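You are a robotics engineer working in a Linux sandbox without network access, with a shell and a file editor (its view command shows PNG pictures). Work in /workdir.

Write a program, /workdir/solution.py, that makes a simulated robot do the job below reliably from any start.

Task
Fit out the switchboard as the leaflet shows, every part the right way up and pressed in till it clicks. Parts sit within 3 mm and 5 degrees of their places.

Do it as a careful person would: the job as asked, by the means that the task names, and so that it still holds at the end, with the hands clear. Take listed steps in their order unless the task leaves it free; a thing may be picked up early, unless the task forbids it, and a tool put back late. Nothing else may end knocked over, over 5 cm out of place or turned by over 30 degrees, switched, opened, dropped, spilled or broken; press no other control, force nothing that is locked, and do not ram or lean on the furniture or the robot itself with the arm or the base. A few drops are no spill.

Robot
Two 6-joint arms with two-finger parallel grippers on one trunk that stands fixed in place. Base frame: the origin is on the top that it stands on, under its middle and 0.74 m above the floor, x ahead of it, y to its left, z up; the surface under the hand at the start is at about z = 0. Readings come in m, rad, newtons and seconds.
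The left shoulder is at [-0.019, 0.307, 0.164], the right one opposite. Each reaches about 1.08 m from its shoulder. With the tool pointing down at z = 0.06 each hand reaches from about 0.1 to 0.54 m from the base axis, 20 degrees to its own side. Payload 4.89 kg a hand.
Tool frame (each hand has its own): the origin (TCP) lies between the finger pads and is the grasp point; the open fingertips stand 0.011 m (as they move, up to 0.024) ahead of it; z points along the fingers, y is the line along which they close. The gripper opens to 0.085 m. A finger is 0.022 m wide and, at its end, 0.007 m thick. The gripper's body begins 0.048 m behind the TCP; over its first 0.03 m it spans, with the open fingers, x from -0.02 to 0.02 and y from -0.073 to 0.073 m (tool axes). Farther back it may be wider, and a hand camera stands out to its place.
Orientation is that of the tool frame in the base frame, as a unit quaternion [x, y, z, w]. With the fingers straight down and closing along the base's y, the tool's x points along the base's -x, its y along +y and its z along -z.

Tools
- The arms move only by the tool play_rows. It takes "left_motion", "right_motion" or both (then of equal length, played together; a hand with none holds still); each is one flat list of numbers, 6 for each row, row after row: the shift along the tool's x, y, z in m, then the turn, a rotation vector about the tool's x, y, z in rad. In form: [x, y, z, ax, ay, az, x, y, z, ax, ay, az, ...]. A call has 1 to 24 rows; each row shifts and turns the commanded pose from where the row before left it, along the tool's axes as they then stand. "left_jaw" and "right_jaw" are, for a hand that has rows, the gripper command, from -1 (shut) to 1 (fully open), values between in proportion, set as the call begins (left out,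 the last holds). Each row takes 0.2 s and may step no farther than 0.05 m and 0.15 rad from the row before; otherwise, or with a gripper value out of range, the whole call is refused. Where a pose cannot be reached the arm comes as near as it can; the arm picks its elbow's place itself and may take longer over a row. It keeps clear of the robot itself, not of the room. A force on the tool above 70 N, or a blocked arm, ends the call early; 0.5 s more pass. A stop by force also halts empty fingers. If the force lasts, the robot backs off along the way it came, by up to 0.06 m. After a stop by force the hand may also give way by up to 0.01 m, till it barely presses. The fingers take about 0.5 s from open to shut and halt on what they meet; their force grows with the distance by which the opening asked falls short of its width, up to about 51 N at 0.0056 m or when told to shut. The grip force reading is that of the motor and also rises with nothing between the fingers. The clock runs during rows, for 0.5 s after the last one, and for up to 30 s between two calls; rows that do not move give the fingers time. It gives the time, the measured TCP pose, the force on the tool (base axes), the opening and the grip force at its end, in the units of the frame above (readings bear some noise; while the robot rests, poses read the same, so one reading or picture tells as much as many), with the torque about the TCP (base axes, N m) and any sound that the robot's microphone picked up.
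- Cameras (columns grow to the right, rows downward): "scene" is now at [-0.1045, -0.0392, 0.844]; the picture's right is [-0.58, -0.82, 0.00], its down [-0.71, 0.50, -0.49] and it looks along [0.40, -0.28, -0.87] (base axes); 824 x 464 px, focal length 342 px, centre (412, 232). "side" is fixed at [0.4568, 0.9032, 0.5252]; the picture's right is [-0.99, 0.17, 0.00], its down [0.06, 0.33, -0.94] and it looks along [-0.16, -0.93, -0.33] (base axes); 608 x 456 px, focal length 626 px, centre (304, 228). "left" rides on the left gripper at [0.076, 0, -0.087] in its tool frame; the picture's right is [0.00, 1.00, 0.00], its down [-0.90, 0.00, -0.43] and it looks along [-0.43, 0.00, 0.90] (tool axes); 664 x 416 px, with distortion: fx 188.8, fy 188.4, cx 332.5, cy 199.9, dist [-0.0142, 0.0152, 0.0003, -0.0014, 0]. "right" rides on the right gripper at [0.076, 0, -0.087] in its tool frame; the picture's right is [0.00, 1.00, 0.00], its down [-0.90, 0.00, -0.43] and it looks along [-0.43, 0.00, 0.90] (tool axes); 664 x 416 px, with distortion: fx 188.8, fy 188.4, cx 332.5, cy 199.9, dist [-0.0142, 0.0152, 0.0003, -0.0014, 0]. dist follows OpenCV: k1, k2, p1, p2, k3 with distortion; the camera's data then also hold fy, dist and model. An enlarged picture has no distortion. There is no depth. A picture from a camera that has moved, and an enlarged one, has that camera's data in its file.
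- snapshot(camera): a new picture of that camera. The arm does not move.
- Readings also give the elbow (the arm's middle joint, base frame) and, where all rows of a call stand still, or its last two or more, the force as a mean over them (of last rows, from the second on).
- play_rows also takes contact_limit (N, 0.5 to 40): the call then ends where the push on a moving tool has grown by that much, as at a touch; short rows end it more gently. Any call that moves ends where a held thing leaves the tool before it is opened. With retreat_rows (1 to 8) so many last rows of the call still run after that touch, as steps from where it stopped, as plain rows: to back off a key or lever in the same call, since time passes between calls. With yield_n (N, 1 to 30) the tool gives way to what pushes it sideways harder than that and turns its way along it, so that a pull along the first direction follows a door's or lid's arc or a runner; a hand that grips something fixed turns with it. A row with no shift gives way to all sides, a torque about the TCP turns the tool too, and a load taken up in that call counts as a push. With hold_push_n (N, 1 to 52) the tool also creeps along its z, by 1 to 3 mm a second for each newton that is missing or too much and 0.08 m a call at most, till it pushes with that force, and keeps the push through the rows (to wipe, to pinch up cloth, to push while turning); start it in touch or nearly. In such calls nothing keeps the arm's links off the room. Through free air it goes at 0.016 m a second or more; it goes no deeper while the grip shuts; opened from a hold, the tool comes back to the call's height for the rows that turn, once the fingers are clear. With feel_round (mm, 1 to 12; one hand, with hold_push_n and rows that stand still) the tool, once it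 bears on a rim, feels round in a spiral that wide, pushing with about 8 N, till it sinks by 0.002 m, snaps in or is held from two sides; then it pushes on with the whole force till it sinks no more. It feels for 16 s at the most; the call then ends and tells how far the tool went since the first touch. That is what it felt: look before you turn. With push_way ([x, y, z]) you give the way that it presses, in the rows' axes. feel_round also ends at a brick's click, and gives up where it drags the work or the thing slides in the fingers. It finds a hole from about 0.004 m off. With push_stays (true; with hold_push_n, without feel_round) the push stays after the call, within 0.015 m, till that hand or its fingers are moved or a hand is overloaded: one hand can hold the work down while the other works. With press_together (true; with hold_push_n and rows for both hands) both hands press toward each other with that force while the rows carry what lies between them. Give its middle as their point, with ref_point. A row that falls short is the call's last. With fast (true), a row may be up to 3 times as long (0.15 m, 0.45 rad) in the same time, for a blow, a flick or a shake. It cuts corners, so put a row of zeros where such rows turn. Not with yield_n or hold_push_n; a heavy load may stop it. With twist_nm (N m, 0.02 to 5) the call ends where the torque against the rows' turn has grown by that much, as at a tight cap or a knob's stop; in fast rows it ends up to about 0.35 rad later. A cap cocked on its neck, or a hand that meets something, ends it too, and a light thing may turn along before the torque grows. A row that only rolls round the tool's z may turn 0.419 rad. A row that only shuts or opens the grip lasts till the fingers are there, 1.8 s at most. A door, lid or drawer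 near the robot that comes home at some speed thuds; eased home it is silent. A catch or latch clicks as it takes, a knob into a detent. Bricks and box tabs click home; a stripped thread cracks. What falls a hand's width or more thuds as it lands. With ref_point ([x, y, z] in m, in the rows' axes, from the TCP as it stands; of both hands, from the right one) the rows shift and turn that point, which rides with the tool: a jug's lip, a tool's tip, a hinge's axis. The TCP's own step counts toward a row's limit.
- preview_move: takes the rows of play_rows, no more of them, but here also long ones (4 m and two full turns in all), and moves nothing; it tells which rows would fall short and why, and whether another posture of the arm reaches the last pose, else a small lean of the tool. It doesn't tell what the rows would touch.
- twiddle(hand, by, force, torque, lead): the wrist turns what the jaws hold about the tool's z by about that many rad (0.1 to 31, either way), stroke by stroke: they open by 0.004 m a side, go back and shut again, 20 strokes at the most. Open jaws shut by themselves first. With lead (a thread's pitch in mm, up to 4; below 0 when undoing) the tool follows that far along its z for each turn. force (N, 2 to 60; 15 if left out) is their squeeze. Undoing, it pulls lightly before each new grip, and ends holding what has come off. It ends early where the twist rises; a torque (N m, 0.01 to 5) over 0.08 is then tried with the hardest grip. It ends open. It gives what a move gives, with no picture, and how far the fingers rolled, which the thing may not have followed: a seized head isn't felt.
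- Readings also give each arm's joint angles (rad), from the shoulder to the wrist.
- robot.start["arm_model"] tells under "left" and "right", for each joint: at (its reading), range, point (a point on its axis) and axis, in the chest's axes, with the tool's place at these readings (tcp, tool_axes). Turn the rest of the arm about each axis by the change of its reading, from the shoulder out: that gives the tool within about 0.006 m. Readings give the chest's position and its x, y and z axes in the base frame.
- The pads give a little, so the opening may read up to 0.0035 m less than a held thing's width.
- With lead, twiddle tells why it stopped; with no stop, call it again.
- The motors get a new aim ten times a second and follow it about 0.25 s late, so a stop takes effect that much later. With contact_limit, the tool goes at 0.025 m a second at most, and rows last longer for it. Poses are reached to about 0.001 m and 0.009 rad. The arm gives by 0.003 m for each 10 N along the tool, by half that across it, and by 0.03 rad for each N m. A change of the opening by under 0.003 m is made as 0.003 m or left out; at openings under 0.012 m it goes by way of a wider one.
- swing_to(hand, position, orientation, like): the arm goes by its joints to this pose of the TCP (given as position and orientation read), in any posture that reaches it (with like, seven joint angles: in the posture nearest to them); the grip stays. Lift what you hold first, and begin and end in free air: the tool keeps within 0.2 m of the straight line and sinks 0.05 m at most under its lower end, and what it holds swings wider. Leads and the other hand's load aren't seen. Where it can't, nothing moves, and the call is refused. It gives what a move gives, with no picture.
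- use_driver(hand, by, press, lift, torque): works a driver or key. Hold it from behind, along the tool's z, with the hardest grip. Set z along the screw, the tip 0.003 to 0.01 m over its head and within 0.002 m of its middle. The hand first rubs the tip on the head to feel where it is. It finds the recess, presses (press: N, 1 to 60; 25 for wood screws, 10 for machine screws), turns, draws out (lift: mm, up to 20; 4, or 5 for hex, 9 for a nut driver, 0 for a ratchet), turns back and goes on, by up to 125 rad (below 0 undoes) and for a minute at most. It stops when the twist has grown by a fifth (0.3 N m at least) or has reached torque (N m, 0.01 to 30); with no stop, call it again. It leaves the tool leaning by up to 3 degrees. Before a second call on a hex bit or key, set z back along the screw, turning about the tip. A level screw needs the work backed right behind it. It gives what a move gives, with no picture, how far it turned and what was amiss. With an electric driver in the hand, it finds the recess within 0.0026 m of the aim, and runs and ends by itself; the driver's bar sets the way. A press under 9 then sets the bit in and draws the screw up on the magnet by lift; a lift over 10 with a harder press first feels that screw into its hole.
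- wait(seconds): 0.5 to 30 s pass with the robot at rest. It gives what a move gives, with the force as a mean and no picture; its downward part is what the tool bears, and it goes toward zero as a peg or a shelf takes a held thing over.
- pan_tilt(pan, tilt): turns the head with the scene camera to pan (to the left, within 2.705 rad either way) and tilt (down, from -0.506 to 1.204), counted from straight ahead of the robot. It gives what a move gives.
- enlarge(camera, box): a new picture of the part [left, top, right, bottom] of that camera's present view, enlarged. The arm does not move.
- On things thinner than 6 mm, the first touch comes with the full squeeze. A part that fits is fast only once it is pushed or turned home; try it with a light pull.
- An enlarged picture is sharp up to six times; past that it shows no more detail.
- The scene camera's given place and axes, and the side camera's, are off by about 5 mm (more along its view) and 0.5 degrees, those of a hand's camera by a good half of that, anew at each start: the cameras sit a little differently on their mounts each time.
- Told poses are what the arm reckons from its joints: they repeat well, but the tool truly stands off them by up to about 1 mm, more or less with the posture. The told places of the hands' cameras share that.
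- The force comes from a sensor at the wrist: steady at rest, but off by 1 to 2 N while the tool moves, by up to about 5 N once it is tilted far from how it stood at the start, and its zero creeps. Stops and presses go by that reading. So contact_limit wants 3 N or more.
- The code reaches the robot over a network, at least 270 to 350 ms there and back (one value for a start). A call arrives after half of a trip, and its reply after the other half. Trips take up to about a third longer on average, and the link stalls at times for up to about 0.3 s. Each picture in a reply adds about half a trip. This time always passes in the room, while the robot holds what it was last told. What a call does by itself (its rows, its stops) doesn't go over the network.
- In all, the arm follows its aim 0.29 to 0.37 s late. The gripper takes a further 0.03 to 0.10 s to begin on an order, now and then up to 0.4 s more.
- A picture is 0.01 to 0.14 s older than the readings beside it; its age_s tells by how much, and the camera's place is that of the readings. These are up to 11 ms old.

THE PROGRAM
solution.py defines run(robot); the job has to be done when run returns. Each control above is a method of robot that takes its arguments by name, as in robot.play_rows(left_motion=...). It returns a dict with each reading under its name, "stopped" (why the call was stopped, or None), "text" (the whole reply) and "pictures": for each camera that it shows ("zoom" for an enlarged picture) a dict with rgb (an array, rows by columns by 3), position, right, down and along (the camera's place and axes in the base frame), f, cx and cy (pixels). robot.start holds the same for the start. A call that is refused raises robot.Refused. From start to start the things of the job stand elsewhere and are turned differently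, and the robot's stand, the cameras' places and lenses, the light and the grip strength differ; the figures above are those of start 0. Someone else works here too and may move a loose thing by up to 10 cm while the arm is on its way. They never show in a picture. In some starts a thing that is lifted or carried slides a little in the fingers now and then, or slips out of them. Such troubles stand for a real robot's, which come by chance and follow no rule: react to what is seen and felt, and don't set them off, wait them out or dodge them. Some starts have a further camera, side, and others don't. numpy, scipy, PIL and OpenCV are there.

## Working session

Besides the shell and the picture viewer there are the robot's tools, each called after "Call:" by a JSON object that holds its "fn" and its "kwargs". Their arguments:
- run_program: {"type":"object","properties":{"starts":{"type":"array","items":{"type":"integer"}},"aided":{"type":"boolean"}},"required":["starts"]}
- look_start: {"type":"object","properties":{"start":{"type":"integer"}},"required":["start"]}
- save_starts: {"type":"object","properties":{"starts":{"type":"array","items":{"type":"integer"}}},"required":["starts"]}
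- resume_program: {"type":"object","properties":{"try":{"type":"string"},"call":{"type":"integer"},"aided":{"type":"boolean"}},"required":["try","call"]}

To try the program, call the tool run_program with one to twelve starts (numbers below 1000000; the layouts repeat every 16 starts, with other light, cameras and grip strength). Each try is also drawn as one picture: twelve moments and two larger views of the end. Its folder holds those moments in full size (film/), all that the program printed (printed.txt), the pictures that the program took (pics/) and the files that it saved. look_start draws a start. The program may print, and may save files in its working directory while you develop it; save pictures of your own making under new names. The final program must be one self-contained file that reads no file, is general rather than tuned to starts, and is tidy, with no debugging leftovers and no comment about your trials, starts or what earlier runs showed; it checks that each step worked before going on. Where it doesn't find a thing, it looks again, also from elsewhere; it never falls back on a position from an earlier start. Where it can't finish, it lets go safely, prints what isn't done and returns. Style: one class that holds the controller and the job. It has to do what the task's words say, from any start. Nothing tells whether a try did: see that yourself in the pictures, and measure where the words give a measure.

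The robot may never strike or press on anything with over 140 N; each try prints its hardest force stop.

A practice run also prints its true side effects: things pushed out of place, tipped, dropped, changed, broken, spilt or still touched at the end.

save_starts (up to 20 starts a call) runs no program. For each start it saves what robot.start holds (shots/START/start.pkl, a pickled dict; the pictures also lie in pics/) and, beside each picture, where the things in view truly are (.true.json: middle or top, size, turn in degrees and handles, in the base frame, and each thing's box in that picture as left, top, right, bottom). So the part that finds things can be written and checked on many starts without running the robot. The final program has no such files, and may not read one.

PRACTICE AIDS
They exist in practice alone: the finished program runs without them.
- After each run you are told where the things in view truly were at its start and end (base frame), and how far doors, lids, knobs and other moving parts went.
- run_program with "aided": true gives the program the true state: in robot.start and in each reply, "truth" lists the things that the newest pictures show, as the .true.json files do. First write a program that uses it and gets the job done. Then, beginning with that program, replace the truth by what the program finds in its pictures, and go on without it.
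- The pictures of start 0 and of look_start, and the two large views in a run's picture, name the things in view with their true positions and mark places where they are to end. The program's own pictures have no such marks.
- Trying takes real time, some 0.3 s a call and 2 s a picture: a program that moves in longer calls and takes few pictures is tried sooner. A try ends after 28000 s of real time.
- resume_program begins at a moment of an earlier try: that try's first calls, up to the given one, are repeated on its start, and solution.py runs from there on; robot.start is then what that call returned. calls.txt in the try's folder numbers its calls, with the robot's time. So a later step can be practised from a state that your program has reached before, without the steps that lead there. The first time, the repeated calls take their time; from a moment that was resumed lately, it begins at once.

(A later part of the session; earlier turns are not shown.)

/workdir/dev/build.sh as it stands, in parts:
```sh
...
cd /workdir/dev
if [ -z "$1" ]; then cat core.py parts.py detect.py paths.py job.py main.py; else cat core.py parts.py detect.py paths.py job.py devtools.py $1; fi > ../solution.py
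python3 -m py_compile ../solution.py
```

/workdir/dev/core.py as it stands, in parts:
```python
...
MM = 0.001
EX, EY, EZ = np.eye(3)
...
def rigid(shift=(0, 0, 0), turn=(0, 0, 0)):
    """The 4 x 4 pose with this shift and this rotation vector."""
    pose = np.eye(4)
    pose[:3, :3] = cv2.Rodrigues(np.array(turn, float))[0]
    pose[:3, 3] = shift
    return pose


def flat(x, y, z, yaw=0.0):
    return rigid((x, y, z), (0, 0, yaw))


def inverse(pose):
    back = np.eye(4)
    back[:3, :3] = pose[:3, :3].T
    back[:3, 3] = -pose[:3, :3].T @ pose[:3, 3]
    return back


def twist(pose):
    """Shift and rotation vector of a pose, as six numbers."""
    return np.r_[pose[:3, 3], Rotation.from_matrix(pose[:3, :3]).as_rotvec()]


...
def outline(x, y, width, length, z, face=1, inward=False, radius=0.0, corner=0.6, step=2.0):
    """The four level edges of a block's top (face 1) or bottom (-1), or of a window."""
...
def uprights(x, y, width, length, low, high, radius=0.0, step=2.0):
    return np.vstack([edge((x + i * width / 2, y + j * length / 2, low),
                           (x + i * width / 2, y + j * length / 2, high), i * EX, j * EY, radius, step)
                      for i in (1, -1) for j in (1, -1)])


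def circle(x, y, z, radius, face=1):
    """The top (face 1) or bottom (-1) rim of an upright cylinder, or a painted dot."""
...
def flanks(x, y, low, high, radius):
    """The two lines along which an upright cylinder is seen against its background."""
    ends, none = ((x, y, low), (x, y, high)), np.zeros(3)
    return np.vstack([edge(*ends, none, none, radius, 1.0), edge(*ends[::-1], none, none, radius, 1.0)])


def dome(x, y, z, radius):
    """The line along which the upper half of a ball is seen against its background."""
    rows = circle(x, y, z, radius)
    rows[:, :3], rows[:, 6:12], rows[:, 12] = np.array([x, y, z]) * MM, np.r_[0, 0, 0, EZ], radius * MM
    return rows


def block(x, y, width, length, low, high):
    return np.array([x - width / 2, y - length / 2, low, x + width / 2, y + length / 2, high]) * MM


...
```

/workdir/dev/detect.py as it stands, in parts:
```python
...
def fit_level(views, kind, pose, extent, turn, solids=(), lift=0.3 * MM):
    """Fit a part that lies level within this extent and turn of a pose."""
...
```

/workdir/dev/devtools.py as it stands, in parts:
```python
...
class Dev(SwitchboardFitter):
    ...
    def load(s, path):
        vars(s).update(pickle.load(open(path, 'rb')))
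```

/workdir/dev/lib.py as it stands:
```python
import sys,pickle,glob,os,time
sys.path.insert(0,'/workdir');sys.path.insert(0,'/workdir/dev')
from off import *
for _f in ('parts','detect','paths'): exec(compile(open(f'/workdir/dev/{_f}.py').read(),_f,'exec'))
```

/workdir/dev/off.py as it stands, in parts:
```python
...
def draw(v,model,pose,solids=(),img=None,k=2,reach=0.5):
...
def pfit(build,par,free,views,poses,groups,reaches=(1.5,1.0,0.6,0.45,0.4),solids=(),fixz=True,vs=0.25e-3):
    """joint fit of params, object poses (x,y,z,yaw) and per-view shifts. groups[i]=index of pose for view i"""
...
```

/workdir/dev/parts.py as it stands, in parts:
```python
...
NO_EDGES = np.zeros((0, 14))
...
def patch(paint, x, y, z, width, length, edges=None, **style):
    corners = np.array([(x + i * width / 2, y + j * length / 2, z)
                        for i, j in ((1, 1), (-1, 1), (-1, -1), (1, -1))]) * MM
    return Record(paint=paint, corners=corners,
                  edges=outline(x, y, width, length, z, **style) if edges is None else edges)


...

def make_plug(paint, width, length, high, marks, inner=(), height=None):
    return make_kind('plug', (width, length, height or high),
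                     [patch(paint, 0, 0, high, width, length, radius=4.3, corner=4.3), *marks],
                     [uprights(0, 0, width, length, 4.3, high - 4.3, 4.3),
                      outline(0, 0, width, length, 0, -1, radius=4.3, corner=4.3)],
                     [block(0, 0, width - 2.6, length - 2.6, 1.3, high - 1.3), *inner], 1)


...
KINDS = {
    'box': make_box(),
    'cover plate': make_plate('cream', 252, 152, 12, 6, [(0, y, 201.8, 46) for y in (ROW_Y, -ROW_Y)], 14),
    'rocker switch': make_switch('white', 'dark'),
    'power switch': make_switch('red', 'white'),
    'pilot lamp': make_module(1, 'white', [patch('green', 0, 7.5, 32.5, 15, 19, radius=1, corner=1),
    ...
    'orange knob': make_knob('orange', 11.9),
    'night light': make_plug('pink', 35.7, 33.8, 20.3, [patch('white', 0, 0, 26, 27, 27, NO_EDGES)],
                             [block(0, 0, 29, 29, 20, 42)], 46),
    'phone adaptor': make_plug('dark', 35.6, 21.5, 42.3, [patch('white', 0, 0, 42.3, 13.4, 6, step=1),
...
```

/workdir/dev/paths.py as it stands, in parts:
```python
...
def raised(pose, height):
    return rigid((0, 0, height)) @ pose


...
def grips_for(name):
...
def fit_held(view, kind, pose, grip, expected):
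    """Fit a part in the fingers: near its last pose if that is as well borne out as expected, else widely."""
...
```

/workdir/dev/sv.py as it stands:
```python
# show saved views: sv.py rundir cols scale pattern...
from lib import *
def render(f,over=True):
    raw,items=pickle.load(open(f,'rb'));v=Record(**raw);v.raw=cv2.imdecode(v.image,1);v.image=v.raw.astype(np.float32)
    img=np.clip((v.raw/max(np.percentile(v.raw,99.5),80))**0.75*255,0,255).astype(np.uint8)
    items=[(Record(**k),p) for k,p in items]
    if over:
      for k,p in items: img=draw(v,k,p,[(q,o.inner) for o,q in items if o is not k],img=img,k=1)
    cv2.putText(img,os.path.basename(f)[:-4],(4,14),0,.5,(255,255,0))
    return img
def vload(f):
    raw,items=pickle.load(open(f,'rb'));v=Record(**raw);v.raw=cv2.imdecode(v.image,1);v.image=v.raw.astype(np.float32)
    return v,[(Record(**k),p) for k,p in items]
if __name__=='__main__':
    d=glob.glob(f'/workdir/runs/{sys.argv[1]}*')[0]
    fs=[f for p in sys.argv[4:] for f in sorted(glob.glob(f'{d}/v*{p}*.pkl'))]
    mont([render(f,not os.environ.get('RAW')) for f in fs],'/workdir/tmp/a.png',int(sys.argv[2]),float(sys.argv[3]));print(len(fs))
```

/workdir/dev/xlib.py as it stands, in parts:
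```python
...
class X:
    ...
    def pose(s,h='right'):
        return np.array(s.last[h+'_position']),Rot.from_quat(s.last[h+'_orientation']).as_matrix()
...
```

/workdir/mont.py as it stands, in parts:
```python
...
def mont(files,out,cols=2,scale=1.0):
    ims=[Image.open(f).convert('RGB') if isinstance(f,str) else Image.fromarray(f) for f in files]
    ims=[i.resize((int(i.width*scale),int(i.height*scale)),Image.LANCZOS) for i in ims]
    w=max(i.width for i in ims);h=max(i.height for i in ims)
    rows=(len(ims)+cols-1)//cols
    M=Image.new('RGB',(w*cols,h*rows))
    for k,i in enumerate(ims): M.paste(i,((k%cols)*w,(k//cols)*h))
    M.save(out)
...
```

View /workdir/tmp/a.png

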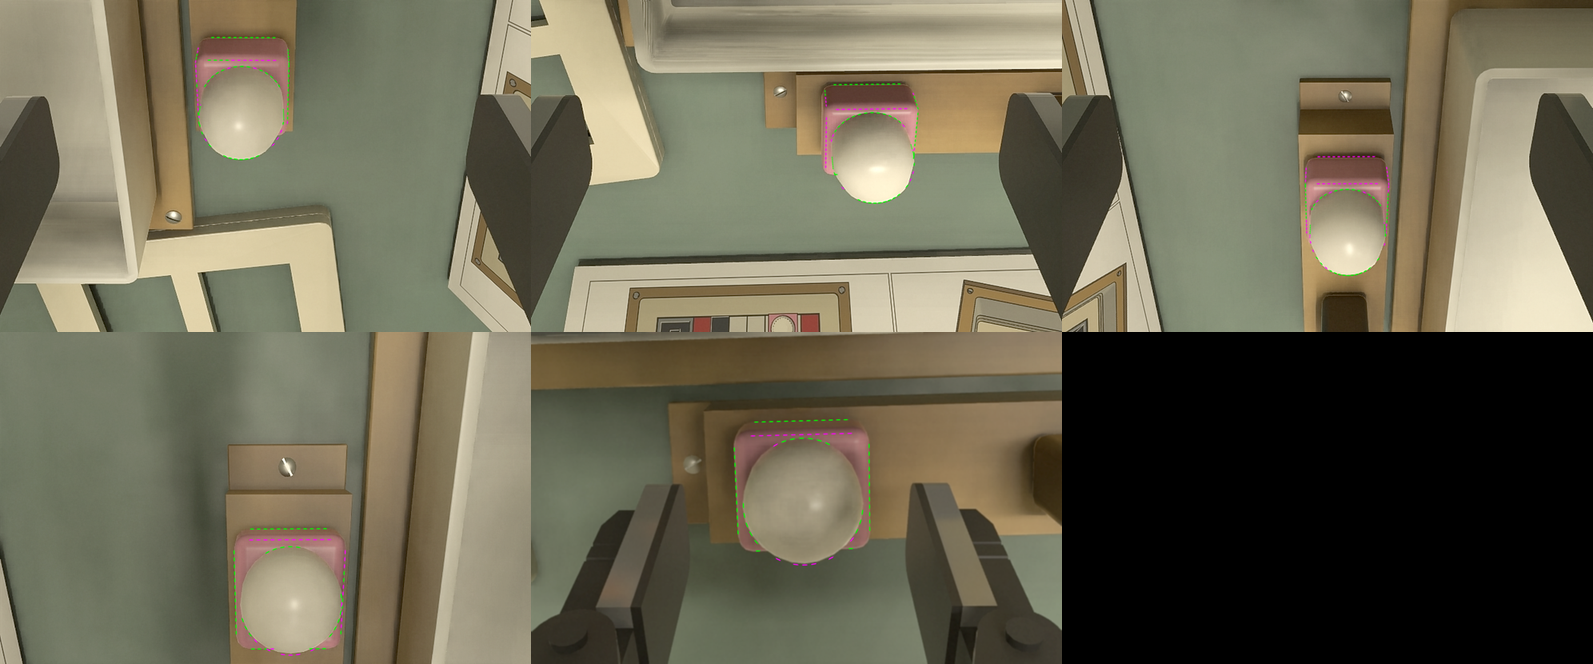

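```bash
cd /workdir/dev && python3 - <<'E'
s=open('core.py').read()
s=s.replace('''def dome(x, y, z, radius):
    """The line along which the upper half of a ball is seen against its background."""
    rows = circle(x, y, z, radius)
    rows[:, :3], rows[:, 6:12], rows[:, 12] = np.array([x, y, z]) * MM, np.r_[0, 0, 0, EZ], radius * MM
    return rows
''','''def dome(z, radius, rounding):
    """The line along which a dome that rises from this height is seen against its background."""
    rows = circle(0, 0, z, radius)
    rows[:, :3] -= rounding * MM * rows[:, 9:12]
    rows[:, 6:12], rows[:, 12] = np.r_[0, 0, 0, EZ], rounding * MM
    return rows
''')
open('core.py','w').write(s)
E
cat > q3.py <<'E'
from sv import *
M=np.load('../tmp/M2.npy')
vs=[load(f'../runs/005_start2/lamp_{k}.pkl',M) for k in ('01','11','21','20','00')]
for f in ('v0433_012_pick','v0464_017_loose'):
    vs.append(vload(f'../runs/022_start2/{f}.pkl')[0])
def build(w,l,h,r,R,zc,q):
    return Record(edges=np.vstack([outline(0,0,w,l,h,radius=r,corner=4.3),uprights(0,0,w,l,4.3,16,r),outline(0,0,w,l,0,-1,radius=r,corner=4.3),dome(zc,R,q),flanks(0,0,21,26,R),circle(0,0,h,R,-1)]),
      inner=np.array([block(0,0,w-2.6,l-2.6,1.3,h-1.3),block(0,0,21,21,17,34),block(0,0,27.5,10,17,31),block(0,0,10,27.5,17,31)]))
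P=flat(0.3864,-0.4419,0.0216,-np.pi/2);Q=flat(0.2355,-0.3441,0.066,-np.pi/2)
for q in(12,15,18):
  par,poses=pfit(build,dict(w=36,l=34,h=19,r=4,R=15,zc=42.6-q,q=q),['w','l','h','R','zc','q','r'],vs,[P,Q],[0]*6+[1],reaches=(1.5,1.2,1,.7,.5,.4))
m=build(**par)
mont([draw(v,m,poses[g],k=1) for v,g in zip(vs,[0]*6+[1])][1:],'../tmp/a.png',3,0.8)
E
python3 q3.py
```

```text
w=36.31(0.15)  l=34.10(0.12)  h=18.68(0.33)  R=14.92(0.06)  zc=28.17(0.46)  q=13.82(1.09)  r=4.78(0.48) | inl 0.65 shift sd [0.11 0.15 0.04] [(array([ 386.68, -441.65,   21.4 ]), np.float64(-90.02)), (array([ 235.66, -344.88,   66.19]), np.float64(-90.18))]
w=36.30(0.15)  l=34.10(0.12)  h=18.69(0.32)  R=14.98(0.06)  zc=27.15(0.43)  q=16.08(1.06)  r=4.67(0.47) | inl 0.68 shift sd [0.02 0.04 0.03] [(array([ 386.67, -441.64,   21.52]), np.float64(-90.02)), (array([ 235.76, -344.82,   66.18]), np.float64(-89.82))]
w=36.27(0.14)  l=34.08(0.12)  h=18.73(0.32)  R=15.04(0.06)  zc=26.46(0.43)  q=17.84(1.07)  r=4.60(0.46) | inl 0.68 shift sd [0.   0.02 0.04] [(array([ 386.67, -441.62,   21.55]), np.float64(-90.02)), (array([ 234.87, -344.77,   66.29]), np.float64(-89.51))]
```

View /workdir/tmp/a.png

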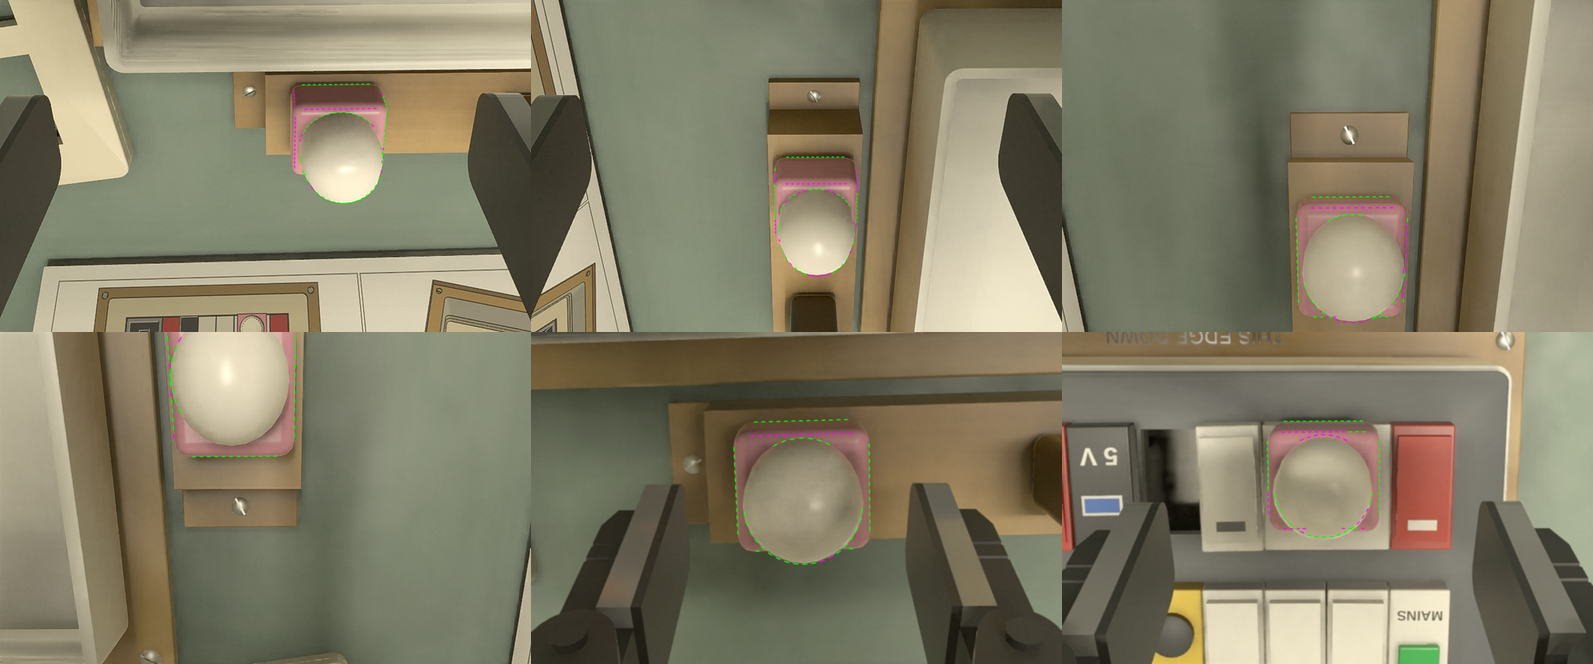

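```bash
cd /workdir/dev && python3 - <<'E'
s=open('core.py').read()
s=s.replace('''def dome(z, radius, rounding):
    """The line along which a dome that rises from this height is seen against its background."""
    rows = circle(0, 0, z, radius)
    rows[:, :3] -= rounding * MM * rows[:, 9:12]
    rows[:, 6:12], rows[:, 12] = np.r_[0, 0, 0, EZ], rounding * MM
    return rows
''','''def dome(z, radius):
    """The line along which the upper half of a ball is seen against its background."""
    rows = circle(0, 0, z, radius)
    rows[:, :3], rows[:, 6:12], rows[:, 12] = z * MM * EZ, np.r_[0, 0, 0, EZ], radius * MM
    return rows
''')
open('core.py','w').write(s)
s=open('parts.py').read()
s=s.replace('''def make_plug(paint, width, length, high, marks, inner=(), height=None):''','''def make_plug(paint, width, length, high, marks, edges=(), inner=(), height=None):''')
s=s.replace('''                      outline(0, 0, width, length, 0, -1, radius=4.3, corner=4.3)],''','''                      outline(0, 0, width, length, 0, -1, radius=4.3, corner=4.3), *edges],''')
s=s.replace('''make_plug('pink', 35.7, 33.8, 20.3, [patch('white', 0, 0, 26, 27, 27, NO_EDGES)],
                             [block(0, 0, 29, 29, 20, 42)], 46),''','''make_plug('pink', 36, 34, 18.8, [patch('white', 0, 0, 26, 27, 27, NO_EDGES)],
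                             [dome(27.5, 15), flanks(0, 0, 20, 27, 15), circle(0, 0, 18.8, 15, -1)],
                             [block(0, 0, *sides, 17, 33) for sides in ((21, 21), (27, 10), (10, 27))], 42.5),''')
open('parts.py','w').write(s)
E
cat > q4.py <<'E'
from sv import *
k=KINDS['night light'];ims=[]
s=pickle.load(open('../runs/022_start2/state_end.pkl','rb'));box=s['box']
goal=box@rigid(s['fitted'][-1][1])
g=[g for g in grips_for('night light') if g.label[:2]==(270,16)][0]
v,it=vload('../runs/022_start2/v0433_012_pick.pkl');f=fit_level([v],k,box@flat(.044,.110,.0214,-.027),5*MM,.08);print(twist(inverse(box)@f.pose)*1e3,f.support)
for n in('0438_013_held','0446_014_align','0449_015_align'):
    v,it=vload(f'../runs/022_start2/v{n}.pkl')
    f=fit_held(v,k,v.tool@inverse(g.pose),g,.72);print(n,twist(g.pose@inverse(v.tool)@f.pose)*1e3,f.support,f.count,twist(inverse(goal)@f.pose)*1e3);ims.append(draw(v,k,f.pose,k=1))
for n in('0456_016_loose','0464_017_loose'):
    v,it=vload(f'../runs/022_start2/v{n}.pkl')
    for dz in (0,.002):
      f=fit_level([v],k,raised(goal,dz),4*MM,.05,lift=2*MM);print(n,twist(inverse(goal)@f.pose)*1e3,f.support)
    ims.append(draw(v,k,f.pose,k=1))
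mont(ims,'../tmp/a.png',3,0.8)
E
python3 q4.py
```

```text
[ 42.56 114.01  21.43   0.     0.    -3.02] 0.7480520212262977
0438_013_held [ 0.23  3.36 -1.5  10.54  2.64 -1.34] 0.6636573961939678 62.25 [ 98.61 150.54   5.93  10.79   2.93  -3.08]
0446_014_align [ -0.08   0.32   1.03 -42.96   8.36 -11.92] 0.544075864941681 65.25 [   0.11   -3.59   32.89 -163.23    6.72  -15.7 ]
0449_015_align [  -0.82   -0.66   -1.93 -163.4    57.39   13.46] 0.6028925825304545 73.25 [  -1.39   -2.2    11.2  -276.12   57.19    9.03]
0456_016_loose [ 0.58  5.1   1.7  -0.   -0.   24.94] 0.44963386698680763
0456_016_loose [  0.01   4.74   3.4    0.    -0.   -27.04] 0.5146610990368943
0464_017_loose [ 1.1  -0.83  2.34 -0.    0.    1.44] 0.631034966719111
0464_017_loose [ 1.12 -0.91  2.84 -0.    0.    0.89] 0.6443161478767363
```

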